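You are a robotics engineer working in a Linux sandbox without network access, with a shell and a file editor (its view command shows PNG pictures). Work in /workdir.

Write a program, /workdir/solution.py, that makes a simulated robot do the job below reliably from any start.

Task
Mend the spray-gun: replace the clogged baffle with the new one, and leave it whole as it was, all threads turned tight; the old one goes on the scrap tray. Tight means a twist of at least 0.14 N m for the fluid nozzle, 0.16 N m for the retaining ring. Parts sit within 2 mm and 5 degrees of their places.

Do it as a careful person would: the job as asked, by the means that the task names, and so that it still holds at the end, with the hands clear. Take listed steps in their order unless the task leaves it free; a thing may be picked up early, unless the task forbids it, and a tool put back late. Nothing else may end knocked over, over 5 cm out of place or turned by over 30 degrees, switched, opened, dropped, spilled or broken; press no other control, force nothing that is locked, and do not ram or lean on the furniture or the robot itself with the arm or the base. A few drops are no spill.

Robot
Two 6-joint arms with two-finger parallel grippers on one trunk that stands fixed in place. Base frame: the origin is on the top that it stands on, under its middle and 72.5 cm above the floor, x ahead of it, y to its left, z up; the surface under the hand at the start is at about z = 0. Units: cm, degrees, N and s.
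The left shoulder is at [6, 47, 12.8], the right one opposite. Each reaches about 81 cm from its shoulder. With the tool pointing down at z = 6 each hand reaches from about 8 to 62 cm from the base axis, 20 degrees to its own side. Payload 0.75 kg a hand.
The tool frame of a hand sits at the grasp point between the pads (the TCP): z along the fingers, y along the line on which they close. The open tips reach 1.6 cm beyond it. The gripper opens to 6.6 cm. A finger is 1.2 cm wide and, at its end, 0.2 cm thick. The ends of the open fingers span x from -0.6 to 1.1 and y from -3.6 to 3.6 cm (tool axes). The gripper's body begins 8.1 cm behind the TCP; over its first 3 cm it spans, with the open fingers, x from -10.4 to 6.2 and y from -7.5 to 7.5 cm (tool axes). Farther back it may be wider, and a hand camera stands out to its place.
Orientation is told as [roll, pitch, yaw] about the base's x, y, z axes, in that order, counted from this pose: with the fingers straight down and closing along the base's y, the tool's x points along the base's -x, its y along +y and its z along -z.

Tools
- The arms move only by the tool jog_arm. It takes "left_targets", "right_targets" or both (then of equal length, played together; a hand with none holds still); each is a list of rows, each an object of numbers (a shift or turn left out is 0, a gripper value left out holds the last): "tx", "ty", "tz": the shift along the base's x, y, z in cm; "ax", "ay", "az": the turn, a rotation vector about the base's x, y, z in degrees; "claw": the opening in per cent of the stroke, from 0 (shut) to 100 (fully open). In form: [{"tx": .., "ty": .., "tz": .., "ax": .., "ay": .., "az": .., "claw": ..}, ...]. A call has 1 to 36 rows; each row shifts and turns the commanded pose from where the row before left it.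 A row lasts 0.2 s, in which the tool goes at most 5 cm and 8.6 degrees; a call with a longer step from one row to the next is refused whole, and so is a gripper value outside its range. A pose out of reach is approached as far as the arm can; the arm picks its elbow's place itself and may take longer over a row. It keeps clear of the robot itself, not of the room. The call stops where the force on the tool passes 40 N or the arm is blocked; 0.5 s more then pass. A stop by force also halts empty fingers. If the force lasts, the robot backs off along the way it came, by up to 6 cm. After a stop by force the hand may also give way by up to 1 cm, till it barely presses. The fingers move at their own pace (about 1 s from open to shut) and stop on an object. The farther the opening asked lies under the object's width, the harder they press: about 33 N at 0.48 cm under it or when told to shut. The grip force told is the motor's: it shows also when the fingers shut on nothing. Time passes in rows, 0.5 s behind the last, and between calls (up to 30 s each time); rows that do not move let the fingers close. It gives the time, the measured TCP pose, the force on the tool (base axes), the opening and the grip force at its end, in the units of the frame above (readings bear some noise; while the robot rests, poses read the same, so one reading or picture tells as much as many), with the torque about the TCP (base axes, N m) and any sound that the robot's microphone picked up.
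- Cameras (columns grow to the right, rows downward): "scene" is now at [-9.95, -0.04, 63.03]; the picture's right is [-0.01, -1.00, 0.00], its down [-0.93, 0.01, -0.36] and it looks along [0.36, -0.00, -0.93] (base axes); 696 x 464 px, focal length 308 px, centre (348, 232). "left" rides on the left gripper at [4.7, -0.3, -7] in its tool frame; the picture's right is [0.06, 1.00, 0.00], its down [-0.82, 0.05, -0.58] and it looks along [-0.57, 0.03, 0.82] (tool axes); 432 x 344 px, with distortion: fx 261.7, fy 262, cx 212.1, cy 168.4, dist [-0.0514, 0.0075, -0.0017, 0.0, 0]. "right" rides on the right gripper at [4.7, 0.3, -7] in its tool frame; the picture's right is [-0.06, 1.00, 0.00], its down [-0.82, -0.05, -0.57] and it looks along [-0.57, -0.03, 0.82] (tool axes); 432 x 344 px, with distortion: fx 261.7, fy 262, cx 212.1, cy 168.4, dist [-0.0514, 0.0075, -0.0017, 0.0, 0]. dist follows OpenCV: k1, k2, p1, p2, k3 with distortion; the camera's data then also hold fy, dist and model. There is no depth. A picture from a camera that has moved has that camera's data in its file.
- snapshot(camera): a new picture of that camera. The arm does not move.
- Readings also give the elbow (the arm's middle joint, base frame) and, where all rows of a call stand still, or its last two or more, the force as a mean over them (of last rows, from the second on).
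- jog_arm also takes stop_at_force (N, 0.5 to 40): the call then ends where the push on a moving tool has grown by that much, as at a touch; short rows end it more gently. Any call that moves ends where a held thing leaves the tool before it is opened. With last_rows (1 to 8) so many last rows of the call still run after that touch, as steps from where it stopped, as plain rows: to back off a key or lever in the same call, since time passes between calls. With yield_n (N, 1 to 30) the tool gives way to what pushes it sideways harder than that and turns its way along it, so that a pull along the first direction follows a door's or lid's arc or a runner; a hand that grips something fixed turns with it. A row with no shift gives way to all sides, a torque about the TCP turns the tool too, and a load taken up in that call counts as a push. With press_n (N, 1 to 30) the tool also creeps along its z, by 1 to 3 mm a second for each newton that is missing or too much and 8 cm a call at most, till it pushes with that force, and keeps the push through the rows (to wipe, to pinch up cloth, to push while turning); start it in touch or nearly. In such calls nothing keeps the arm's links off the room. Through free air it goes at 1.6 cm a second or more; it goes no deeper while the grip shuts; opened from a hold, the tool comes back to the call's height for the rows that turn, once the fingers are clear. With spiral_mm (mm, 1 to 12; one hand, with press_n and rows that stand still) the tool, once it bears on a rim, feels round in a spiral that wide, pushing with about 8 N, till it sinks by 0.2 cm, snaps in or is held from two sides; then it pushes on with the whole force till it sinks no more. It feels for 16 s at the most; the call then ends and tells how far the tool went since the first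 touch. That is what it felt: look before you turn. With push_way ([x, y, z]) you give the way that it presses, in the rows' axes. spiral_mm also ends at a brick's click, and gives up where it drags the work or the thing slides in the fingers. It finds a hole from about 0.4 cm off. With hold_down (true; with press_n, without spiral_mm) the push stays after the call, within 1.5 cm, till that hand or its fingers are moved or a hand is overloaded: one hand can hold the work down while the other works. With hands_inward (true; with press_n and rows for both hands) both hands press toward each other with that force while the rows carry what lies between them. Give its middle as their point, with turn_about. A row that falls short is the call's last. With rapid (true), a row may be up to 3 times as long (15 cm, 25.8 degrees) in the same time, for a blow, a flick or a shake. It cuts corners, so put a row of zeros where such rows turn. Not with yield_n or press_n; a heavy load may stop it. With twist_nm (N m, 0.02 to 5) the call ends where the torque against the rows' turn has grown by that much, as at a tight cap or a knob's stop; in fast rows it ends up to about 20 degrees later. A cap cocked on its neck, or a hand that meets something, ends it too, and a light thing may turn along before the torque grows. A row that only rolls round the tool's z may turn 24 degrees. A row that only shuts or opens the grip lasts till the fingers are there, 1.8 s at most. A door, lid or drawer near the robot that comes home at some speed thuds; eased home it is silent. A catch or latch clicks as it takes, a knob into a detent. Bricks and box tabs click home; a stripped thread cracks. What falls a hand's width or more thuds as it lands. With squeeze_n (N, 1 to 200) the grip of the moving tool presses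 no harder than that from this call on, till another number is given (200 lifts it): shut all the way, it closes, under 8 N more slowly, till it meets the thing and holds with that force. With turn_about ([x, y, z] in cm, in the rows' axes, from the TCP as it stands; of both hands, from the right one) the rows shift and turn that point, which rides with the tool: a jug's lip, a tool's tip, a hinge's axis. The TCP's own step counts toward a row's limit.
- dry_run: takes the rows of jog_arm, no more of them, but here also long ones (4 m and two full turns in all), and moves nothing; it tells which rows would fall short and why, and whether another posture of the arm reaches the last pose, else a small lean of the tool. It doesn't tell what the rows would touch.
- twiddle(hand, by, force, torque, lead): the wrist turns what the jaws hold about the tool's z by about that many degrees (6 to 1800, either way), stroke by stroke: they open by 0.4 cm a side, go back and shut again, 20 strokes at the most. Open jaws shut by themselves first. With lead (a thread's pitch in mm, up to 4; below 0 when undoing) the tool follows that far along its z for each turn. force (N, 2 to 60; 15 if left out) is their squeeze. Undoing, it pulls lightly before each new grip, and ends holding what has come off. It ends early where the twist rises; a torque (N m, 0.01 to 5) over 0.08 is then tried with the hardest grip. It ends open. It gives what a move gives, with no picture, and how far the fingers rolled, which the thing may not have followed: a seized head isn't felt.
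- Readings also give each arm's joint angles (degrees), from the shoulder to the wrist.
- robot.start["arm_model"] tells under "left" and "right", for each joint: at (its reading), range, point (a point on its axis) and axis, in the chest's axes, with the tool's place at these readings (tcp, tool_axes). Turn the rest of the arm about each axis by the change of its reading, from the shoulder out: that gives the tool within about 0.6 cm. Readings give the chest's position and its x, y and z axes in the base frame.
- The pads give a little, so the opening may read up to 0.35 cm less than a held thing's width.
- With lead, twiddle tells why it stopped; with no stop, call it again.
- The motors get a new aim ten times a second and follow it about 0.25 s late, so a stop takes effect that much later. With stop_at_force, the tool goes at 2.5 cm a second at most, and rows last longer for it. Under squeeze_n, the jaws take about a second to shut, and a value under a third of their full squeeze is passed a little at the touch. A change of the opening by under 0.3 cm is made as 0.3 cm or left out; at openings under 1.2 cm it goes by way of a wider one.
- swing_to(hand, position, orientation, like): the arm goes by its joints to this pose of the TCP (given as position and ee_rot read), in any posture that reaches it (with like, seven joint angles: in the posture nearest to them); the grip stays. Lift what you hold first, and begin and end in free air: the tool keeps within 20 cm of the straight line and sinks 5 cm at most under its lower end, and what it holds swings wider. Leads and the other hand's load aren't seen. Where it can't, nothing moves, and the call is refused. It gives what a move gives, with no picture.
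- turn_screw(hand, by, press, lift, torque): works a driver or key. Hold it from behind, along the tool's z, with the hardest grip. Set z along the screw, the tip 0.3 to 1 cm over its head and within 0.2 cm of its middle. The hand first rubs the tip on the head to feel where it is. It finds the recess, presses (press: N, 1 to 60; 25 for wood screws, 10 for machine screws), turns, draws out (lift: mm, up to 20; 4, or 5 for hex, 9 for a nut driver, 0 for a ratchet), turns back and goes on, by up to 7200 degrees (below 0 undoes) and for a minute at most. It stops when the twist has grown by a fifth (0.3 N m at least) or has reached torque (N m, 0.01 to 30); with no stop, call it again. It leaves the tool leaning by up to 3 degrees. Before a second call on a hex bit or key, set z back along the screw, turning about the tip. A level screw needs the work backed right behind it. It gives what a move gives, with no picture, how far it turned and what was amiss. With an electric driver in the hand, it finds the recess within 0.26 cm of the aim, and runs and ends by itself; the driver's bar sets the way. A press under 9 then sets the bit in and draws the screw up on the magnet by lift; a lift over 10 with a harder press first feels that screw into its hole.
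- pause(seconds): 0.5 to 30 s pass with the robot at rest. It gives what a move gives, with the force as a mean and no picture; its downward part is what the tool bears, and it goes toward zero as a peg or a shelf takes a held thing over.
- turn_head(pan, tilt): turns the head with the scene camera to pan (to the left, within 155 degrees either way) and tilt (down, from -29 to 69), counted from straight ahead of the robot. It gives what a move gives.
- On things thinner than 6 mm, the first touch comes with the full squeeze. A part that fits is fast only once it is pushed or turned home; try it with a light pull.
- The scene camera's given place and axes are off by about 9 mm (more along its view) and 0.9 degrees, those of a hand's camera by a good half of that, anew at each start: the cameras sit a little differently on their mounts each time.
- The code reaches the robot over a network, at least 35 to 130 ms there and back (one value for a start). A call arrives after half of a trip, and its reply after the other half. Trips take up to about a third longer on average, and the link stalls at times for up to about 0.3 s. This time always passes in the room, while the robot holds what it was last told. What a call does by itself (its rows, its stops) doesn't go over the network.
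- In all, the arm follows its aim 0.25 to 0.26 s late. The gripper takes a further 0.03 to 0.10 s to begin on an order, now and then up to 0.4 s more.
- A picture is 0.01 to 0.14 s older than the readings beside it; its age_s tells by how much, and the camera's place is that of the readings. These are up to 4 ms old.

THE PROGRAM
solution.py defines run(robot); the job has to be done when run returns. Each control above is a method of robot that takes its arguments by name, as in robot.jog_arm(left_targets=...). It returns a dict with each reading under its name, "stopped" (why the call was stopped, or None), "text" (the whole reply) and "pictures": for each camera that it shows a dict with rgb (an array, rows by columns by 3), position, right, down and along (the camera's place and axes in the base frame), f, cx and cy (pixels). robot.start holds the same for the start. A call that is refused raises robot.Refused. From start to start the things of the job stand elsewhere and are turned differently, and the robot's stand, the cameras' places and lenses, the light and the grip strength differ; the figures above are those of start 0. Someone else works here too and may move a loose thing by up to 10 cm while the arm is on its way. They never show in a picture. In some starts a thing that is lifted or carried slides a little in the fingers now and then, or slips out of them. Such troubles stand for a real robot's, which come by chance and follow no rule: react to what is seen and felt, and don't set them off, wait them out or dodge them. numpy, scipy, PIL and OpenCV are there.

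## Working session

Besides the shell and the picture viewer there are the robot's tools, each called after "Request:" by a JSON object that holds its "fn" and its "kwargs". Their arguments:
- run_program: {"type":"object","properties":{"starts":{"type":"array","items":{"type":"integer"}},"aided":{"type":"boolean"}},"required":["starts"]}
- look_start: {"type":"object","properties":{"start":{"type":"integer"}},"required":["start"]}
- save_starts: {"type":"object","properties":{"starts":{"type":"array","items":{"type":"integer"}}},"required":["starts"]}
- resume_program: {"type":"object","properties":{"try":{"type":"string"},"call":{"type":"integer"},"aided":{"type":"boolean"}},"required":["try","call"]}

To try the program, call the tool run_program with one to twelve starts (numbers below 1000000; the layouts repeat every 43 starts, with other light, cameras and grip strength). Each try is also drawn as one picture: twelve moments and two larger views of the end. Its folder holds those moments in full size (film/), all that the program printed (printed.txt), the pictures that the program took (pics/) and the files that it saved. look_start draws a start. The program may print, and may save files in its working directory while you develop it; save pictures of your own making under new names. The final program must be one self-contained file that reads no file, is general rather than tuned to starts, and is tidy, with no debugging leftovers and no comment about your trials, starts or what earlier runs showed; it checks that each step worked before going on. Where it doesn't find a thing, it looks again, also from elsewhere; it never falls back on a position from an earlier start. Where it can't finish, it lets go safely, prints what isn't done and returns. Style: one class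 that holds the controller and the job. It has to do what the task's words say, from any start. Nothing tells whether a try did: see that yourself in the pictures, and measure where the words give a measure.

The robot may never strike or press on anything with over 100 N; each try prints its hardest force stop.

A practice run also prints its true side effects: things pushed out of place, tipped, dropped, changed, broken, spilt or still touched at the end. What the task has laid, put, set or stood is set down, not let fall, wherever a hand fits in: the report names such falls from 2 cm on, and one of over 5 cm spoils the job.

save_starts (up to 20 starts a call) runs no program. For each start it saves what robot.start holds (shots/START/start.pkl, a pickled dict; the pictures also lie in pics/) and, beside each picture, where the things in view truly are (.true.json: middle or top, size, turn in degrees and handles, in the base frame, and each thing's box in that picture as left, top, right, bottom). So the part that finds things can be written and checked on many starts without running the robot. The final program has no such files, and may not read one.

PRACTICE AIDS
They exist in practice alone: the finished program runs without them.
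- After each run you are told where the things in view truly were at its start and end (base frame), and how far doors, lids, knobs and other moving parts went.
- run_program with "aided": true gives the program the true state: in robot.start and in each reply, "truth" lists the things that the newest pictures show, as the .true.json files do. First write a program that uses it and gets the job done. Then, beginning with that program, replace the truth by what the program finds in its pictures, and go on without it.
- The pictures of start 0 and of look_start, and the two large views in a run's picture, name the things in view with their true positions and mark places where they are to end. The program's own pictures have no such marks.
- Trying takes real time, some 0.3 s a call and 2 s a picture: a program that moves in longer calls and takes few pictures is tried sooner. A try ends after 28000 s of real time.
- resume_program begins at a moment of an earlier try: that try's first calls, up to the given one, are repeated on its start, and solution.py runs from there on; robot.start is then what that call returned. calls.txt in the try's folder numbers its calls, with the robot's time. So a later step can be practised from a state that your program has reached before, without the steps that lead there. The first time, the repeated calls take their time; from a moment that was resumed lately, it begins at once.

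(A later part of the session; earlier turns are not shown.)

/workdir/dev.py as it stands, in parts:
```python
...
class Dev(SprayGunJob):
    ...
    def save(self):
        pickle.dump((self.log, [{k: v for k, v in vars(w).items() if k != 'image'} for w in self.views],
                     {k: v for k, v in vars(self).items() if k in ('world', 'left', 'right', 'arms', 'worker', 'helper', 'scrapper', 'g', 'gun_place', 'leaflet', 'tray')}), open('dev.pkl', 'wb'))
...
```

Request:
{"fn": "run_program", "kwargs": {"starts": [333,335,340,334,326,303,308,312,316,321,329,342]}}

```text
start 333: the program ran to its end; ended at 961 s after 637 calls; force stops 0; side effects: none; picture: runs/034_start333/film.png
truly, at the start (base frame, cm): new baffle middle [15.0, 16.2, 0.6], turned -59.0 degrees; air cap middle [17.0, 4.0, 15.3], turned -90.0 degrees; retaining ring middle [17.0, 4.0, 12.7], turned -90.0 degrees; scrap tray middle [10.2, -16.8, 1.4], turned -13.0 degrees; leaflet middle [41.9, -4.6, 13.3], turned -71.0 degrees
truly, at the end (base frame, cm): air cap middle [17.0, 4.0, 15.3], turned -89.0 degrees; fluid nozzle middle [17.0, 4.0, 14.8], turned 120.0 degrees; retaining ring middle [17.0, 4.0, 12.7], turned 103.0 degrees; clogged baffle middle [10.0, -16.9, 1.0], turned -108.0 degrees; scrap tray middle [10.2, -16.7, 1.4], turned -12.0 degrees
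The fluid nozzle is tight: the wrist reads 0.35 N m.
The retaining ring is tight: the wrist reads 0.54 N m.
The gun is whole again, and the clogged baffle lies on the scrap tray.

start 335: the program ran to its end; ended at 949 s after 651 calls; force stops 0; side effects: none; picture: runs/034_start335/film.png
truly, at the start (base frame, cm): new baffle middle [33.1, 1.9, 0.6], turned 125.0 degrees; air cap middle [27.0, -6.0, 15.3], turned -90.0 degrees; retaining ring middle [27.0, -6.0, 12.7], turned -90.0 degrees; scrap tray middle [9.1, -15.9, 1.4], turned 143.0 degrees; leaflet middle [52.2, -0.3, 13.3], turned -104.0 degrees
truly, at the end (base frame, cm): air cap middle [27.0, -6.0, 15.3], turned -90.0 degrees; retaining ring middle [27.0, -6.0, 12.7], turned 59.0 degrees; clogged baffle middle [9.1, -15.8, 1.0], turned -109.0 degrees; scrap tray middle [9.1, -15.9, 1.4], turned 143.0 degrees
The fluid nozzle is tight: the wrist reads 0.32 N m.
The retaining ring is tight: the wrist reads 0.42 N m.
The gun is whole again, and the clogged baffle lies on the scrap tray.

start 340: the program ran to its end; ended at 905 s after 625 calls; force stops 0; side effects: none; picture: runs/034_start340/film.png
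truly, at the start (base frame, cm): new baffle middle [10.0, 7.8, 0.6], turned -43.0 degrees; air cap middle [17.0, -1.0, 15.3], turned -90.0 degrees; retaining ring middle [17.0, -1.0, 12.7], turned -90.0 degrees; scrap tray middle [4.6, -19.6, 1.4], turned 97.0 degrees; leaflet middle [41.1, -5.4, 13.3], turned -80.0 degrees
truly, at the end (base frame, cm): air cap middle [17.0, -1.0, 15.3], turned -90.0 degrees; fluid nozzle middle [17.0, -1.0, 14.9], turned 106.0 degrees; retaining ring middle [17.0, -1.0, 12.7], turned 102.0 degrees; clogged baffle middle [4.5, -20.0, 1.0], turned -109.0 degrees; scrap tray middle [4.6, -19.5, 1.4], turned 97.0 degrees
The fluid nozzle is tight: the wrist reads 0.33 N m.
The retaining ring is tight: the wrist reads 0.74 N m.
The gun is whole again, and the clogged baffle lies on the scrap tray.

start 334: the program ran to its end; ended at 952 s after 628 calls; force stops 0; side effects: none; picture: runs/034_start334/film.png
truly, at the start (base frame, cm): new baffle middle [1.7, 8.1, 0.6], turned 65.0 degrees; air cap middle [12.0, 9.0, 15.3], turned -90.0 degrees; retaining ring middle [12.0, 9.0, 12.7], turned -90.0 degrees; scrap tray middle [13.6, -21.1, 1.4], turned 96.0 degrees; leaflet middle [49.2, -4.4, 13.3], turned -90.0 degrees
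truly, at the end (base frame, cm): air cap middle [12.0, 9.0, 15.3], turned -90.0 degrees; fluid nozzle middle [12.0, 9.0, 14.9], turned 123.0 degrees; retaining ring middle [12.0, 9.0, 12.7], turned 105.0 degrees; clogged baffle middle [13.7, -21.7, 1.0], turned -107.0 degrees; scrap tray middle [13.6, -21.1, 1.4], turned 96.0 degrees
The fluid nozzle is tight: the wrist reads 0.30 N m.
The retaining ring is tight: the wrist reads 0.60 N m.
The gun is whole again, and the clogged baffle lies on the scrap tray.

start 326: the program ran to its end; ended at 899 s after 602 calls; force stops 0; side effects: none; picture: runs/034_start326/film.png
truly, at the start (base frame, cm): new baffle middle [32.5, -3.4, 0.6], turned -141.0 degrees; air cap middle [22.0, 9.0, 15.3], turned -90.0 degrees; retaining ring middle [22.0, 9.0, 12.7], turned -90.0 degrees; scrap tray middle [17.6, -18.1, 1.4], turned -119.0 degrees; leaflet middle [51.9, 22.0, 13.3], turned -75.0 degrees
truly, at the end (base frame, cm): air cap middle [22.0, 9.0, 15.3], turned -89.0 degrees; fluid nozzle middle [22.0, 9.0, 14.9], turned 107.0 degrees; retaining ring middle [22.0, 9.0, 12.7], turned 104.0 degrees; clogged baffle middle [17.4, -18.5, 1.0], turned -107.0 degrees; scrap tray middle [17.5, -18.2, 1.4], turned -119.0 degrees; leaflet middle [51.9, 22.0, 13.3], turned -75.0 degrees
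The fluid nozzle is tight: the wrist reads 0.32 N m.
The retaining ring is tight: the wrist reads 0.64 N m.
The gun is whole again, and the clogged baffle lies on the scrap tray.

start 303: the program ran to its end; ended at 903 s after 622 calls; force stops 0; side effects: none; picture: runs/034_start303/film.png
truly, at the start (base frame, cm): new baffle middle [3.4, 28.2, 0.6], turned -171.0 degrees; air cap middle [12.0, 9.0, 15.3], turned -90.0 degrees; retaining ring middle [12.0, 9.0, 12.7], turned -90.0 degrees; scrap tray middle [4.9, -14.2, 1.4], turned 151.0 degrees; leaflet middle [34.1, 2.0, 13.3], turned -103.0 degrees
truly, at the end (base frame, cm): air cap middle [12.0, 9.0, 15.3], turned -90.0 degrees; fluid nozzle middle [12.0, 9.0, 14.8], turned 109.0 degrees; retaining ring middle [12.0, 9.0, 12.7], turned 104.0 degrees; clogged baffle middle [4.5, -14.6, 1.0], turned -108.0 degrees; scrap tray middle [4.9, -13.9, 1.4], turned 151.0 degrees
The fluid nozzle is tight: the wrist reads 0.31 N m.
The retaining ring is tight: the wrist reads 0.69 N m.
The gun is whole again, and the clogged baffle lies on the scrap tray.

start 308: the program ran to its end; ended at 913 s after 599 calls; force stops 0; side effects: none; picture: runs/034_start308/film.png
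truly, at the start (base frame, cm): new baffle middle [15.5, 31.8, 0.6], turned 57.0 degrees; air cap middle [12.0, 9.0, 15.3], turned -90.0 degrees; retaining ring middle [12.0, 9.0, 12.7], turned -90.0 degrees; scrap tray middle [7.0, -25.6, 1.4], turned 58.0 degrees; leaflet middle [35.6, 8.9, 13.3], turned -91.0 degrees
truly, at the end (base frame, cm): air cap middle [12.0, 9.0, 15.3], turned -89.0 degrees; fluid nozzle middle [12.0, 9.0, 14.9], turned 124.0 degrees; retaining ring middle [12.0, 9.0, 12.7], turned 89.0 degrees; clogged baffle middle [7.1, -26.0, 1.0], turned -108.0 degrees; scrap tray middle [7.0, -25.5, 1.4], turned 58.0 degrees; leaflet middle [35.6, 8.9, 13.3], turned -91.0 degrees
The fluid nozzle is tight: the wrist reads 0.34 N m.
The retaining ring is tight: the wrist reads 0.63 N m.
The gun is whole again, and the clogged baffle lies on the scrap tray.

start 312: the program ran to its end; ended at 913 s after 625 calls; force stops 0; side effects: none; picture: runs/034_start312/film.png
truly, at the start (base frame, cm): new baffle middle [11.5, 12.3, 0.6], turned 74.0 degrees; air cap middle [22.0, 9.0, 15.3], turned -90.0 degrees; retaining ring middle [22.0, 9.0, 12.7], turned -90.0 degrees; scrap tray middle [8.8, -14.1, 1.4], turned 9.0 degrees; leaflet middle [55.2, 11.8, 13.3], turned -89.0 degrees
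truly, at the end (base frame, cm): air cap middle [22.0, 9.0, 15.3], turned -90.0 degrees; fluid nozzle middle [22.0, 9.0, 14.9], turned 109.0 degrees; retaining ring middle [22.0, 9.0, 12.7], turned 90.0 degrees; clogged baffle middle [8.3, -14.3, 1.0], turned -107.0 degrees; scrap tray middle [8.8, -14.2, 1.4], turned 9.0 degrees
The fluid nozzle is tight: the wrist reads 0.35 N m.
The retaining ring is tight: the wrist reads 0.56 N m.
The gun is whole again, and the clogged baffle lies on the scrap tray.

start 316: the program ran to its end; ended at 939 s after 632 calls; force stops 0; side effects: none; picture: runs/034_start316/film.png
truly, at the start (base frame, cm): new baffle middle [21.4, 27.3, 0.6], turned -35.0 degrees; air cap middle [17.0, 4.0, 15.3], turned -90.0 degrees; retaining ring middle [17.0, 4.0, 12.7], turned -90.0 degrees; scrap tray middle [26.2, -22.2, 1.4], turned 52.0 degrees; leaflet middle [39.5, 12.7, 13.3], turned -95.0 degrees
truly, at the end (base frame, cm): air cap middle [17.0, 3.9, 15.3], turned -91.0 degrees; fluid nozzle middle [17.0, 4.0, 14.9], turned 123.0 degrees; retaining ring middle [17.0, 4.0, 12.7], turned 89.0 degrees; clogged baffle middle [26.0, -22.3, 1.0], turned -109.0 degrees; scrap tray middle [26.2, -22.2, 1.4], turned 52.0 degrees; leaflet middle [39.5, 12.7, 13.3], turned -95.0 degrees
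The fluid nozzle is tight: the wrist reads 0.32 N m.
The retaining ring is tight: the wrist reads 0.66 N m.
The gun is whole again, and the clogged baffle lies on the scrap tray.

start 321: the program ran to its end; ended at 918 s after 637 calls; force stops 0; side effects: none; picture: runs/034_start321/film.png
truly, at the start (base frame, cm): new baffle middle [8.2, 14.3, 0.6], turned -61.0 degrees; air cap middle [22.0, 9.0, 15.3], turned -90.0 degrees; retaining ring middle [22.0, 9.0, 12.7], turned -90.0 degrees; scrap tray middle [13.0, -14.9, 1.4], turned 61.0 degrees; leaflet middle [45.6, 2.4, 13.3], turned -94.0 degrees
truly, at the end (base frame, cm): air cap middle [22.0, 9.0, 15.3], turned -90.0 degrees; fluid nozzle middle [22.0, 9.0, 14.9], turned 123.0 degrees; retaining ring middle [22.0, 9.0, 12.7], turned 91.0 degrees; clogged baffle middle [13.0, -14.8, 1.0], turned -110.0 degrees; scrap tray middle [13.0, -14.9, 1.4], turned 61.0 degrees
The fluid nozzle is tight: the wrist reads 0.35 N m.
The retaining ring is tight: the wrist reads 0.40 N m.
The gun is whole again, and the clogged baffle lies on the scrap tray.

start 329: the program ran to its end; ended at 933 s after 634 calls; force stops 0; side effects: none; picture: runs/034_start329/film.png
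truly, at the start (base frame, cm): new baffle middle [9.1, 18.9, 0.6], turned -78.0 degrees; air cap middle [12.0, 9.0, 15.3], turned -90.0 degrees; retaining ring middle [12.0, 9.0, 12.7], turned -90.0 degrees; scrap tray middle [14.6, -16.2, 1.4], turned 150.0 degrees; leaflet middle [39.4, 16.3, 13.3], turned -69.0 degrees
truly, at the end (base frame, cm): air cap middle [12.0, 9.0, 15.3], turned -89.0 degrees; fluid nozzle middle [12.0, 9.0, 14.8], turned 122.0 degrees; retaining ring middle [12.0, 9.0, 12.7], turned 90.0 degrees; clogged baffle middle [14.5, -16.7, 1.0], turned -107.0 degrees; scrap tray middle [14.6, -16.2, 1.4], turned 150.0 degrees; leaflet middle [39.4, 16.3, 13.3], turned -69.0 degrees
The fluid nozzle is tight: the wrist reads 0.34 N m.
The retaining ring is tight: the wrist reads 0.71 N m.
The gun is whole again, and the clogged baffle lies on the scrap tray.

start 342: the program ran to its end; ended at 932 s after 598 calls; force stops 0; side effects: none; picture: runs/034_start342/film.png
truly, at the start (base frame, cm): new baffle middle [28.9, 33.0, 0.6], turned -15.0 degrees; air cap middle [22.0, 9.0, 15.3], turned -90.0 degrees; retaining ring middle [22.0, 9.0, 12.7], turned -90.0 degrees; scrap tray middle [11.0, -24.4, 1.4], turned -135.0 degrees; leaflet middle [54.8, 13.3, 13.3], turned -93.0 degrees
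truly, at the end (base frame, cm): air cap middle [22.0, 9.0, 15.3], turned -91.0 degrees; fluid nozzle middle [22.0, 9.0, 14.9], turned 109.0 degrees; retaining ring middle [22.0, 9.0, 12.7], turned 106.0 degrees; clogged baffle middle [10.9, -24.9, 1.0], turned -108.0 degrees; scrap tray middle [11.0, -24.4, 1.4], turned -135.0 degrees
The fluid nozzle is tight: the wrist reads 0.31 N m.
The retaining ring is tight: the wrist reads 0.62 N m.
The gun is whole again, and the clogged baffle lies on the scrap tray.
```

View /workdir/runs/034_start335/film.png

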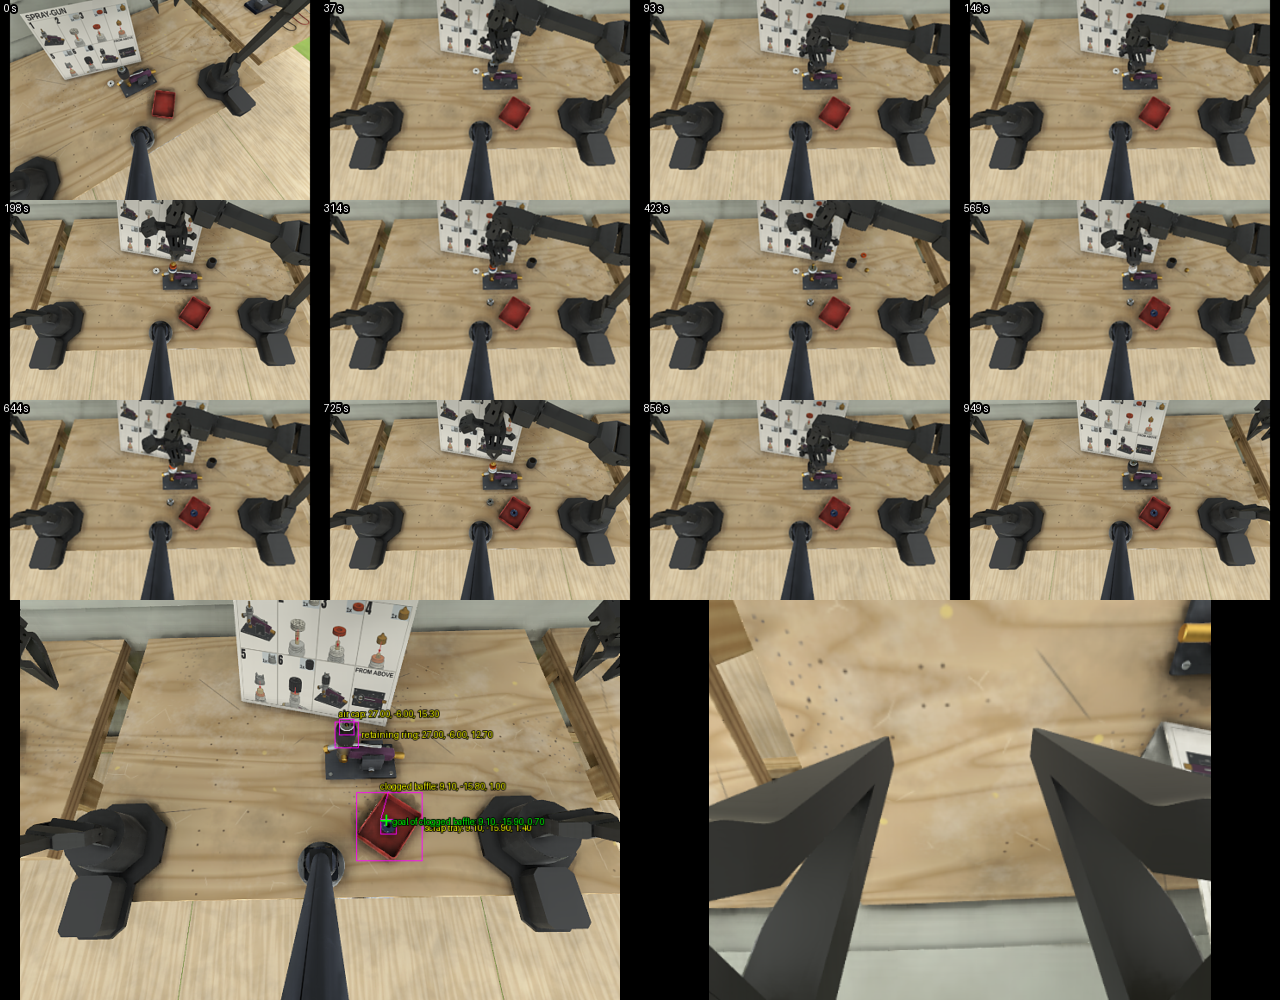

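```bash
cd /workdir && ls runs/034_start335 runs/034_start335/film && head -c 1500 runs/034_start335/calls.txt && echo ... && tail -n 40 runs/034_start335/calls.txt | cut -c1-260
```

```text
runs/034_start335:
calls.txt
film
film.png
pics
printed.txt
solution.py

runs/034_start335/film:
00_0s.png
01_37s.png
02_93s.png
03_146s.png
04_198s.png
05_314s.png
06_423s.png
07_565s.png
08_644s.png
09_725s.png
10_856s.png
11_949s.png
1 1.0 s jog_arm
2 3.0 s jog_arm
3 4.4 s turn_head
4 4.4 s snapshot
5 6.2 s turn_head
6 6.2 s snapshot
7 7.8 s turn_head
8 7.9 s snapshot
9 8.2 s snapshot
10 12.3 s jog_arm
11 12.4 s snapshot
12 14.7 s jog_arm
13 14.8 s snapshot
14 19.0 s jog_arm
15 19.0 s snapshot
16 23.1 s jog_arm
17 23.2 s snapshot
18 29.9 s jog_arm
19 30.0 s snapshot
20 36.6 s jog_arm
21 36.7 s snapshot
22 38.8 s jog_arm
23 38.9 s snapshot
24 41.2 s jog_arm
25 42.0 s jog_arm
26 42.8 s jog_arm
27 44.5 s jog_arm
28 50.1 s jog_arm
29 50.8 s jog_arm
30 51.8 s jog_arm
31 57.0 s jog_arm
32 57.8 s jog_arm
33 58.6 s jog_arm
34 59.4 s jog_arm
35 60.1 s jog_arm
36 60.9 s jog_arm
37 61.7 s jog_arm
38 62.5 s jog_arm
39 64.2 s jog_arm
40 69.7 s jog_arm
41 70.5 s jog_arm
42 71.5 s jog_arm
43 76.8 s jog_arm
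44 77.6 s jog_arm
45 78.4 s jog_arm
46 80.0 s jog_arm
47 85.6 s jog_arm
48 86.4 s jog_arm
49 87.4 s jog_arm
50 92.8 s jog_arm
51 93.6 s jog_arm
52 94.4 s jog_arm
53 95.2 s jog_arm
54 96.0 s jog_arm
55 97.5 s jog_arm
56 103.1 s jog_arm
57 103.9 s jog_arm
58 104.8 s jog_arm
59 110.0 s jog_arm
60 110.8 s jog_arm
61 111.6 s jog_arm
62 112.4 s jog_arm
63 114.0 s jog_arm
64 119.6 s jog_arm
65 120.4 s jog_arm
66 121.2 s jog_arm
67 122.1 s jog_arm
68 122.8 s jog_arm
69 124.0 s jog_arm
70 129.2 s jog_arm
71 130.0 s jog_arm
72 131.9 s jog_arm
73 137.7 s jog_arm
74 138.4 s jog_arm
75 139.2 s jog_arm
76 140.0 s jog_arm
77 141.0 s jog_arm
78 146.2 s jog_arm
79 146.9 s jog_arm
80 147.8 s jog_arm
81 148.6 s jog_arm
82 150.1 s jog_ar...
612 886.5 s snapshot
613 888.1 s jog_arm
614 888.9 s jog_arm
615 889.6 s jog_arm
616 891.1 s jog_arm
617 896.7 s jog_arm
618 897.5 s jog_arm
619 898.4 s jog_arm
620 903.6 s jog_arm
621 904.4 s jog_arm
622 905.9 s jog_arm
623 909.7 s jog_arm
624 911.1 s jog_arm
625 912.3 s jog_arm
626 913.4 s jog_arm
627 914.6 s jog_arm
628 915.8 s jog_arm
629 917.0 s jog_arm
630 918.1 s jog_arm
631 919.3 s jog_arm
632 920.5 s jog_arm
633 921.3 s jog_arm
634 922.2 s jog_arm
635 927.4 s jog_arm
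636 928.2 s jog_arm
637 930.1 s jog_arm
638 931.2 s jog_arm
639 932.3 s jog_arm
640 933.3 s jog_arm
641 934.3 s jog_arm
642 935.3 s jog_arm
643 936.3 s pause
644 937.1 s jog_arm
645 938.1 s jog_arm
646 940.6 s jog_arm
647 940.7 s snapshot
648 942.6 s jog_arm
649 943.4 s jog_arm
650 943.5 s snapshot
651 949.1 s jog_arm
```

```bash
cd /workdir && cat x2.py | head -120; ls runs | tail -45; grep -n -i "turn\|twist\|tight" runs/032_start34/log.txt | tail -70 | cut -c1-220
```

```text
def run(robot):
    J = Dev(robot)
    say('layout', J.layout, J.g)
    try:
        J.run(); print('end', len(J.log), J.fitted, J.loose, J.scrapped())
    except Exception as e:
        say(traceback.format_exc()); print('crashed', len(J.log), repr(e))
    finally: J.save()
028_start221
028_start222
028_start223
028_start224
028_start225
028_start226
029_start31
029_start32
029_start33
029_start34
029_start35
029_start36
029_start37
029_start38
029_start39
029_start40
029_start41
029_start42
030_start32
030_start34
030_start39
031_start32
032_start32
032_start34
032_start39
033_start120
033_start125
033_start32
033_start44
033_start68
033_start76
033_start77
033_start82
034_start303
034_start308
034_start312
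034_start316
034_start321
034_start326
034_start329
034_start333
034_start334
034_start335
034_start340
034_start342
22:  28   51.8    turn -80 100 -> None p [ 0.02  0.04 13.36] zax [-0.1  -0.05] yaw 99.5 F [-2.3, -4.4, -0.6] Tz -0.07 gap 4.56 31.7
26:  35   67.5    turn -80 100 -> None p [ 0.01  0.17 13.41] zax [-0.1  -0.05] yaw 99.6 F [-1.2, -5.0, 0.6] Tz -0.09 gap 4.54 32.6
30:  41   82.7    turn -80 100 -> None p [-0.01  0.14 13.49] zax [-0.09 -0.04] yaw 99.3 F [-2.3, -5.8, -3.7] Tz -0.08 gap 4.54 33.0
34:  50  100.2    turn -80 100 -> None p [-0.01  0.09 13.75] zax [-0.22  0.02] yaw 99.7 F [-2.5, -5.4, 0.8] Tz -0.1 gap 4.54 32.6
38:  59  117.8    turn -80 100 -> None p [-0.02  0.12 13.87] zax [-0.19 -0.07] yaw 99.6 F [-2.3, -4.0, -0.1] Tz -0.1 gap 4.54 33.1
43:  69  136.1    turn -80 100 -> None p [-0.    0.13 13.76] zax [-0.08 -0.04] yaw 99.2 F [0.9, -2.8, -0.4] Tz -0.08 gap 4.54 32.6
48:  78  153.7    turn -80 100 -> None p [ 0.02  0.06 14.59] zax [0.2  0.51] yaw 99.6 F [-0.1, -1.4, 0.7] Tz 0.0 gap 4.54 33.0
95: 145  246.4    turn -80 100 -> None p [-0.08  0.39 15.77] zax [0.17 0.75] yaw 100.1 F [1.0, 3.7, -0.7] Tz -0.04 gap 1.96 32.8
99: 154  263.2    turn -80 100 -> None p [-0.09  0.38 15.9 ] zax [-0.02 -0.09] yaw 99.5 F [-1.0, -3.3, -0.3] Tz -0.07 gap 1.96 32.9
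103: 161  279.1    turn -80 100 -> None p [-0.08  0.32 16.02] zax [-0.11  0.29] yaw 99.6 F [-1.5, -0.9, -0.1] Tz -0.04 gap 1.96 33.0
107: 168  294.3    turn -80 100 -> None p [-0.06  0.37 15.98] zax [-0.07  0.09] yaw 99.7 F [-2.5, -4.9, -4.3] Tz -0.05 gap 1.96 32.8
111: 176  310.7    turn -80 100 -> None p [-0.07  0.29 16.16] zax [-0.21  0.26] yaw 99.7 F [0.7, 2.5, 0.7] Tz -0.03 gap 1.96 33.4
116: 185  328.1    turn -80 100 -> None p [-0.06  0.27 16.17] zax [-0.    0.21] yaw 99.8 F [-0.8, -0.4, -1.5] Tz -0.03 gap 1.96 33.2
121: 194  345.3    turn -80 100 -> None p [-0.14 -0.09 16.71] zax [ 0.09 -0.18] yaw 99.6 F [-3.2, -7.2, -2.6] Tz -0.04 gap 1.96 33.2
284: 416  611.5    turn 100 -80 0.35 -> None p [ 0.06 -0.34 16.24] zax [0.06 0.21] yaw -79.9 F [4.0, 5.8, 4.4] Tz 0.03 gap 1.96 33.4
290: 425  628.1    turn 100 -80 0.35 -> None p [ 0.02 -0.07 15.94] zax [0.05 0.31] yaw -79.9 F [5.5, 6.4, 4.3] Tz 0.01 gap 1.93 32.5
296: 432  642.6    turn 100 -80 0.35 -> None p [ 0.03 -0.14 16.12] zax [0.11 0.42] yaw -79.6 F [3.2, 7.5, 4.9] Tz 0.05 gap 1.96 32.8
302: 439  657.1    turn 100 -80 0.35 -> None p [ 0.02 -0.24 15.89] zax [0.11 0.42] yaw -79.7 F [4.8, 8.2, 2.7] Tz 0.11 gap 1.96 32.7
308: 447  672.9    turn 100 -80 0.35 -> None p [ 0.05 -0.18 15.95] zax [-0.02  0.49] yaw -79.6 F [5.4, 10.3, 5.4] Tz 0.07 gap 1.96 32.9
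314: 454  685.8    turn 100 -8.0 0.35 -> None p [ 0.13 -0.   15.84] zax [-0.04  0.45] yaw -7.7 F [4.0, 9.1, 5.8] Tz 0.09 gap 1.93 32.8
315: 455  687.0    turn -8.0 -16.0 0.1 -> None p [ 0.12 -0.02 15.84] zax [-0.01  0.43] yaw -15.8 F [1.3, 1.4, -3.7] Tz 0.02 gap 1.93 32.9
316: 456  688.2    turn -16.0 -24.0 0.1 -> None p [ 0.11 -0.04 15.83] zax [0.05 0.34] yaw -23.8 F [2.7, 1.5, -8.2] Tz 0.03 gap 1.93 33.1
317: 457  689.6    turn -24.0 -32.0 0.1 -> None p [ 0.11 -0.05 15.82] zax [0.12 0.23] yaw -31.5 F [4.6, 7.2, 0.6] Tz 0.08 gap 1.93 32.8
318: 458  690.8    turn -32.0 -40.0 0.1 -> None p [ 0.1  -0.06 15.81] zax [0.09 0.22] yaw -39.7 F [3.9, 6.4, 0.0] Tz 0.02 gap 1.93 33.2
319: 459  692.0    turn -40.0 -48.0 0.1 -> None p [ 0.08 -0.07 15.81] zax [0.08 0.2 ] yaw -47.6 F [3.8, 6.2, -0.5] Tz 0.04 gap 1.93 33.3
320: 460  693.2    turn -48.0 -56.0 0.1 -> None p [ 0.07 -0.08 15.81] zax [-0.03  0.17] yaw -55.6 F [3.3, 7.5, -0.1] Tz 0.03 gap 1.93 33.2
321: 461  694.4    turn -56.0 -64.0 0.1 -> None p [ 0.05 -0.09 15.83] zax [0.1  0.15] yaw -63.5 F [6.6, 11.4, 3.5] Tz 0.07 gap 1.93 32.7
322: 462  695.6    turn -64.0 -72.0 0.1 -> None p [ 0.03 -0.1  15.82] zax [-0.03  0.15] yaw -71.4 F [3.4, 5.3, -0.8] Tz 0.02 gap 1.93 32.9
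323: 463  696.8    turn -72.0 -80.0 0.1 -> None p [ 0.01 -0.11 15.82] zax [-0.05  0.18] yaw -79.5 F [3.7, 7.4, -2.1] Tz -0.01 gap 1.93 33.0
329: 470  707.1    turn 100 92 0.1 -> None p [-0.03  0.21 15.72] zax [ 0.05 -0.13] yaw 92.8 F [-3.7, -7.5, -0.7] Tz 0.16 gap 1.93 32.5
330: 471  708.4    turn 92 84 0.1 -> None p [-0.    0.18 15.72] zax [0.01 0.15] yaw 85.8 F [0.4, -2.2, -4.4] Tz 0.4 gap 1.96 33.2
331: 473  710.5    turn 84 81.5 0.1 -> None p [ 0.    0.17 15.71] zax [ 0.19 -0.09] yaw 83.4 F [-2.7, -8.2, 0.1] Tz 0.41 gap 1.96 33.0
332: 475  712.5    turn 81.5 79.0 0.1 -> None p [ 0.01  0.15 15.71] zax [ 0.07 -0.02] yaw 81.3 F [0.3, -0.2, 5.3] Tz 0.53 gap 1.96 32.4
393: 574  825.4    turn 100 -80 0.35 -> None p [ 0.05 -0.21 13.85] zax [0.21 0.36] yaw -79.6 F [3.4, 6.6, 4.1] Tz 0.08 gap 4.68 32.6
399: 583  842.3    turn 100 -80 0.35 -> None p [-0.01 -0.02 13.66] zax [0.04 0.22] yaw -79.5 F [3.5, 6.8, -6.0] Tz 0.06 gap 4.68 32.8
405: 591  858.1    turn 100 -80 0.35 -> None p [-0.02 -0.09 13.52] zax [-0.14  0.08] yaw -79.6 F [4.8, 10.4, 2.2] Tz 0.05 gap 4.68 32.6
411: 598  873.4    turn 100 -80 0.35 -> None p [ 0.01 -0.15 13.6 ] zax [-0.19  0.27] yaw -79.5 F [4.1, 8.0, 0.8] Tz 0.03 gap 4.68 33.0
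415: 604  884.6      cap_turn 84 -0.2 [0.57, 0.62, 0.81, 0.81, 0.81, 0.58, 0.58] true [0. 0.] 13.80 yaw -91.0 tilt 0
422: 613  900.0    turn 100 -80 0.35 -> None p [ 0.02 -0.14 13.27] zax [0.23 0.26] yaw -79.6 F [3.6, 4.2, 1.9] Tz 0.03 gap 4.68 32.6
428: 622  915.2    turn 100 -8.0 0.35 -> None p [ 0.35 -0.05 13.34] zax [0.22 0.33] yaw -7.6 F [2.7, 7.6, 4.5] Tz 0.08 gap 4.68 32.7
429: 623  916.6    turn -8.0 -16.0 0.1 -> None p [ 0.34 -0.1  13.34] zax [0.1 0.2] yaw -15.5 F [2.1, 4.7, 0.5] Tz 0.09 gap 4.68 32.7
430: 624  917.8    turn -16.0 -24.0 0.1 -> None p [ 0.33 -0.12 13.34] zax [0.04 0.13] yaw -23.9 F [1.7, 2.0, 0.1] Tz 0.05 gap 4.68 32.7
431: 625  919.0    turn -24.0 -32.0 0.1 -> None p [ 0.31 -0.17 13.33] zax [0.04 0.15] yaw -31.6 F [2.8, 6.9, 2.4] Tz 0.08 gap 4.68 33.1
432: 626  920.2    turn -32.0 -40.0 0.1 -> None p [ 0.28 -0.21 13.33] zax [0.01 0.01] yaw -39.8 F [0.4, 2.7, -3.3] Tz 0.02 gap 4.68 32.7
433: 627  921.4    turn -40.0 -48.0 0.1 -> None p [ 0.24 -0.25 13.32] zax [0.05 0.21] yaw -47.7 F [3.6, 7.8, 3.4] Tz 0.1 gap 4.68 32.8
434: 628  922.6    turn -48.0 -56.0 0.1 -> None p [ 0.19 -0.31 13.33] zax [-0.01  0.1 ] yaw -55.5 F [2.0, 4.2, -0.3] Tz 0.13 gap 4.68 33.3
435: 629  923.8    turn -56.0 -64.0 0.1 -> None p [ 0.14 -0.33 13.33] zax [ 0.16 -0.02] yaw -63.3 F [3.1, 6.1, 0.0] Tz 0.24 gap 4.68 32.9
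436: 630  924.8    turn -64.0 -66.5 0.1 -> None p [ 0.14 -0.33 13.29] zax [0.03 0.03] yaw -65.7 F [-0.7, -0.4, 10.0] Tz 0.27 gap 4.68 33.3
437: 631  925.8    turn -66.5 -69.0 0.1 -> None p [ 0.13 -0.33 13.28] zax [0.03 0.06] yaw -68.2 F [-1.1, -1.9, 7.8] Tz 0.27 gap 4.68 33.1
438: 632  926.8    turn -69.0 -71.5 0.1 -> None p [ 0.11 -0.34 13.29] zax [ 0.07 -0.01] yaw -70.4 F [-3.8, -3.8, 6.6] Tz 0.32 gap 4.68 33.2
439: 633  927.8    turn -71.5 -74.0 0.1 -> None p [ 0.1  -0.34 13.29] zax [-0.04 -0.02] yaw -72.6 F [-1.3, -2.5, 7.8] Tz 0.33 gap 4.68 32.6
440: 634  928.8    turn -74.0 -76.5 0.1 -> None p [ 0.09 -0.34 13.31] zax [ 0.1  -0.04] yaw -75.2 F [3.5, 4.1, 9.0] Tz 0.3 gap 4.68 32.9
441: 635  929.8    turn -76.5 -79.0 0.1 -> None p [ 0.08 -0.34 13.31] zax [ 0.   -0.03] yaw -77.8 F [-1.8, -4.0, 6.6] Tz 0.32 gap 4.68 33.0
442: 636  930.8    turn -79.0 -80.0 0.1 -> None p [ 0.07 -0.34 13.31] zax [ 0.04 -0.  ] yaw -78.7 F [1.2, 1.5, 6.8] Tz 0.36 gap 4.68 33.0
448: 643  941.4    turn 100 92 0.1 -> None p [-0.04  0.31 13.45] zax [ 0.08 -0.04] yaw 94.0 F [-1.8, -5.3, -0.7] Tz 0.41 gap 4.65 31.6
456: 652  949.8    cap_turn 87 -0.3 [0.55, 0.6, 0.74, 0.75, 0.75, 0.56, 0.55] true [0. 0.] 13.80 yaw -91.0 tilt 0
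```

```bash
cd /workdir && for s in 333 335 340 334 326 303 308 312 316 321 329 342; do echo "== $s"; python3 - <<E
L=[l.split() for l in open('runs/034_start$s/calls.txt')]
t=[float(l[1]) for l in L]; n=[l[3] for l in L]
idx=[i for i,x in enumerate(n) if x=='pause']
for i in idx:
    print(i+1, ' '.join('%.1f%s'%(t[j]-t[j-1], '' if n[j]=='jog_arm' else n[j][0]) for j in range(i-24,i+2)))
E
done
```

```text
== 333
453 1.2 5.7 0.8 1.1 5.2 0.9 0.8 1.3 5.6 0.9 1.0 5.3 0.9 0.8 1.2 3.9 1.2 1.3 1.2 1.3 1.3 1.5 1.0 1.1 1.1p 1.1
455 0.8 1.1 5.2 0.9 0.8 1.3 5.6 0.9 1.0 5.3 0.9 0.8 1.2 3.9 1.2 1.3 1.2 1.3 1.3 1.5 1.0 1.1 1.1p 1.1 1.1p 1.0
457 5.2 0.9 0.8 1.3 5.6 0.9 1.0 5.3 0.9 0.8 1.2 3.9 1.2 1.3 1.2 1.3 1.3 1.5 1.0 1.1 1.1p 1.1 1.1p 1.0 1.2p 0.8
629 0.8 0.8 1.8 3.9 1.3 1.2 1.3 1.2 1.3 1.2 1.3 1.3 1.1 1.0 1.1 1.0 0.9 1.0 5.2 0.9 0.8 0.9 1.5 1.3 1.1p 0.8
== 335
490 0.8 1.0 5.2 0.8 0.7 1.2 3.9 1.2 1.2 1.1 1.2 1.2 1.2 1.3 1.2 1.2 0.8 0.9 5.3 0.8 1.0 1.2 1.0 0.9 1.1p 1.0
492 5.2 0.8 0.7 1.2 3.9 1.2 1.2 1.1 1.2 1.2 1.2 1.3 1.2 1.2 0.8 0.9 5.3 0.8 1.0 1.2 1.0 0.9 1.1p 1.0 1.0p 1.0
494 0.7 1.2 3.9 1.2 1.2 1.1 1.2 1.2 1.2 1.3 1.2 1.2 0.8 0.9 5.3 0.8 1.0 1.2 1.0 0.9 1.1p 1.0 1.0p 1.0 1.1p 0.7
643 0.9 5.2 0.8 1.5 3.8 1.4 1.2 1.1 1.2 1.2 1.2 1.1 1.2 1.2 0.8 0.9 5.2 0.8 1.9 1.1 1.1 1.0 1.0 1.0 1.0p 0.8
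== 340
457 1.2 5.6 0.7 1.0 5.1 0.8 1.1 5.6 0.8 0.9 5.5 0.7 0.8 1.1 3.8 1.2 1.1 1.2 1.2 1.2 1.1 1.2 1.1 1.0 1.1p 0.9
459 0.7 1.0 5.1 0.8 1.1 5.6 0.8 0.9 5.5 0.7 0.8 1.1 3.8 1.2 1.1 1.2 1.2 1.2 1.1 1.2 1.1 1.0 1.1p 0.9 1.1p 0.9
461 5.1 0.8 1.1 5.6 0.8 0.9 5.5 0.7 0.8 1.1 3.8 1.2 1.1 1.2 1.2 1.2 1.1 1.2 1.1 1.0 1.1p 0.9 1.1p 0.9 1.0p 0.8
617 0.8 1.0 5.1 0.8 1.6 3.8 1.1 1.2 1.2 1.1 1.1 1.2 1.2 1.1 1.0 0.9 1.0 0.9 0.8 0.9 5.2 0.7 1.5 1.1 1.1p 0.8
== 334
452 0.8 0.8 1.2 5.7 0.8 1.0 5.2 0.8 0.8 1.2 5.7 0.8 1.0 5.2 0.8 1.2 3.9 1.2 1.2 1.2 1.2 1.2 1.3 1.0 1.1p 1.0
454 1.2 5.7 0.8 1.0 5.2 0.8 0.8 1.2 5.7 0.8 1.0 5.2 0.8 1.2 3.9 1.2 1.2 1.2 1.2 1.2 1.3 1.0 1.1p 1.0 1.1p 1.0
456 0.8 1.0 5.2 0.8 0.8 1.2 5.7 0.8 1.0 5.2 0.8 1.2 3.9 1.2 1.2 1.2 1.2 1.2 1.3 1.0 1.1p 1.0 1.1p 1.0 1.1p 0.8
620 0.8 0.9 1.5 3.9 1.2 1.2 1.3 1.2 1.2 1.2 1.3 1.0 1.0 1.0 1.0 1.1 1.0 1.0 0.8 1.4 5.2 0.8 1.7 1.2 1.1p 0.8
== 326
439 5.6 0.8 1.0 5.2 0.8 0.7 1.2 5.6 0.8 1.0 5.2 0.8 1.0 3.8 1.2 1.2 1.3 1.2 1.2 1.1 1.2 1.2 1.0 1.0 1.1p 1.0
441 1.0 5.2 0.8 0.7 1.2 5.6 0.8 1.0 5.2 0.8 1.0 3.8 1.2 1.2 1.3 1.2 1.2 1.1 1.2 1.2 1.0 1.0 1.1p 1.0 1.1p 0.7
594 0.9 0.9 5.2 0.8 1.5 3.8 1.2 1.3 1.2 1.2 1.2 1.3 1.1 1.2 1.0 1.0 1.0 1.0 0.8 1.0 5.2 0.7 1.8 1.2 1.0p 0.8
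== 303
433 5.6 0.8 1.0 5.1 0.8 0.8 1.1 5.6 0.8 1.0 5.1 0.8 0.8 1.1 3.8 1.2 1.1 1.2 1.2 1.1 1.2 1.2 1.1 1.0 1.0p 1.0
435 1.0 5.1 0.8 0.8 1.1 5.6 0.8 1.0 5.1 0.8 0.8 1.1 3.8 1.2 1.1 1.2 1.2 1.1 1.2 1.2 1.1 1.0 1.0p 1.0 1.1p 0.7
614 5.2 0.8 0.7 1.5 3.8 1.1 1.2 1.2 1.1 1.3 1.2 1.1 1.2 0.9 1.0 1.0 0.9 0.8 1.0 5.2 0.8 0.8 1.7 1.1 1.1p 0.8
== 308
427 0.8 1.3 5.6 0.8 1.0 5.2 0.9 0.8 1.0 5.6 0.8 1.0 5.3 0.8 1.0 3.8 1.2 1.2 1.2 1.2 1.3 1.2 1.0 1.1 1.1p 1.0
429 5.6 0.8 1.0 5.2 0.9 0.8 1.0 5.6 0.8 1.0 5.3 0.8 1.0 3.8 1.2 1.2 1.2 1.2 1.3 1.2 1.0 1.1 1.1p 1.0 1.1p 0.8
591 1.5 3.8 1.3 1.2 1.2 1.2 1.2 1.2 1.2 1.2 1.2 0.8 1.0 5.2 0.8 0.9 1.7 1.3 1.0 1.0 1.0 1.0 1.0 1.0 1.2p 0.8
== 312
455 0.7 1.0 5.2 0.8 0.8 1.1 5.8 0.8 1.0 5.2 0.7 0.8 1.2 3.8 1.1 1.2 1.2 1.2 1.1 1.2 1.2 1.2 0.9 1.0 1.1p 0.7
617 1.1 1.2 1.2 1.2 1.1 1.2 1.2 1.2 1.1 0.8 1.0 5.2 0.8 0.7 0.8 0.8 1.5 1.1 1.0 1.0 1.0 0.9 1.0 1.0 1.0p 0.8
== 316
449 0.8 0.9 1.4 5.7 0.8 1.0 5.2 0.8 1.2 5.9 0.8 1.0 5.3 0.8 1.2 3.9 1.2 1.2 1.2 1.2 1.3 1.2 1.1 1.0 1.1p 1.0
451 1.4 5.7 0.8 1.0 5.2 0.8 1.2 5.9 0.8 1.0 5.3 0.8 1.2 3.9 1.2 1.2 1.2 1.2 1.3 1.2 1.1 1.0 1.1p 1.0 1.1p 0.8
624 0.8 0.8 1.7 3.9 1.2 1.2 1.2 1.2 1.2 1.2 1.3 1.2 1.2 0.8 1.0 5.3 0.8 0.8 1.5 1.2 1.0 1.0 1.0 1.1 1.1p 0.8
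== 321
444 0.8 1.2 5.6 0.8 1.0 5.2 0.8 0.7 1.2 5.7 0.8 1.0 5.2 0.8 1.4 3.8 1.1 1.2 1.3 1.3 1.2 1.2 0.9 1.0 1.1p 1.0
446 5.6 0.8 1.0 5.2 0.8 0.7 1.2 5.7 0.8 1.0 5.2 0.8 1.4 3.8 1.1 1.2 1.3 1.3 1.2 1.2 0.9 1.0 1.1p 1.0 1.0p 0.8
625 1.0 5.2 0.8 1.0 1.6 3.8 1.2 1.3 1.3 1.1 1.2 1.2 1.2 1.2 1.1 0.8 1.0 5.2 0.8 0.8 1.7 1.1 1.0 1.0 1.0p 1.0
629 1.6 3.8 1.2 1.3 1.3 1.1 1.2 1.2 1.2 1.2 1.1 0.8 1.0 5.2 0.8 0.8 1.7 1.1 1.0 1.0 1.0p 1.0 1.0 1.0 1.0p 0.8
== 329
445 5.7 0.8 1.4 5.2 0.8 0.8 1.2 5.6 0.8 1.0 5.2 0.8 0.8 0.8 0.8 1.4 3.8 1.2 1.2 1.2 1.2 1.2 1.2 1.0 1.0p 1.0
447 1.4 5.2 0.8 0.8 1.2 5.6 0.8 1.0 5.2 0.8 0.8 0.8 0.8 1.4 3.8 1.2 1.2 1.2 1.2 1.2 1.2 1.0 1.0p 1.0 1.1p 1.0
449 0.8 0.8 1.2 5.6 0.8 1.0 5.2 0.8 0.8 0.8 0.8 1.4 3.8 1.2 1.2 1.2 1.2 1.2 1.2 1.0 1.0p 1.0 1.1p 1.0 1.1p 1.0
451 1.2 5.6 0.8 1.0 5.2 0.8 0.8 0.8 0.8 1.4 3.8 1.2 1.2 1.2 1.2 1.2 1.2 1.0 1.0p 1.0 1.1p 1.0 1.1p 1.0 1.1p 0.8
626 0.8 1.7 3.8 1.2 1.2 1.2 1.2 1.3 1.2 1.2 1.2 1.2 0.8 2.0 5.5 0.8 0.8 1.5 1.2 1.0 1.0 1.0 1.0 1.0 1.1p 0.7
== 342
421 0.9 1.2 5.7 0.9 1.0 5.3 0.8 1.3 5.7 0.9 1.2 5.3 0.8 1.3 3.8 1.2 1.3 1.2 1.4 1.3 1.2 1.2 1.3 1.0 1.1p 1.0
423 5.7 0.9 1.0 5.3 0.8 1.3 5.7 0.9 1.2 5.3 0.8 1.3 3.8 1.2 1.3 1.2 1.4 1.3 1.2 1.2 1.3 1.0 1.1p 1.0 1.1p 0.9
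590 0.9 0.8 1.7 3.8 1.3 1.2 1.3 1.2 1.2 1.2 1.2 1.3 1.0 1.0 1.1 1.0 0.8 1.1 5.2 0.8 1.0 0.8 1.5 1.2 1.1p 0.9
```

```bash
cd /workdir && python3 - <<'E'
import glob
from PIL import Image, ImageDraw
S=[333,335,340,334,326,303,308,312,316,321,329,342]
W,H=480,330
M=Image.new('RGB',(W*4,H*3))
for i,s in enumerate(S):
    f=sorted(glob.glob('runs/034_start%d/film/11_*.png'%s))[0]
    im=Image.open(f).convert('RGB'); w,h=im.size
    im=im.crop((int(w*.16),int(h*.08),int(w*.84),int(h*.78))).resize((W,H),Image.LANCZOS)
    ImageDraw.Draw(im).text((4,4),str(s),fill=(255,0,0))
    M.paste(im,(i%4*W,i//4*H))
M.save('tmp/ends034.png')
E
cmp solution.py runs/034_start342/solution.py && echo same; cat runs/034_start*/printed.txt | sort | cut -c1-40 | uniq -c
```

```text
same
     12 The fluid nozzle is tight: the wrist rea
     12 The gun is whole again, and the clogged 
     12 The retaining ring is tight: the wrist r
```

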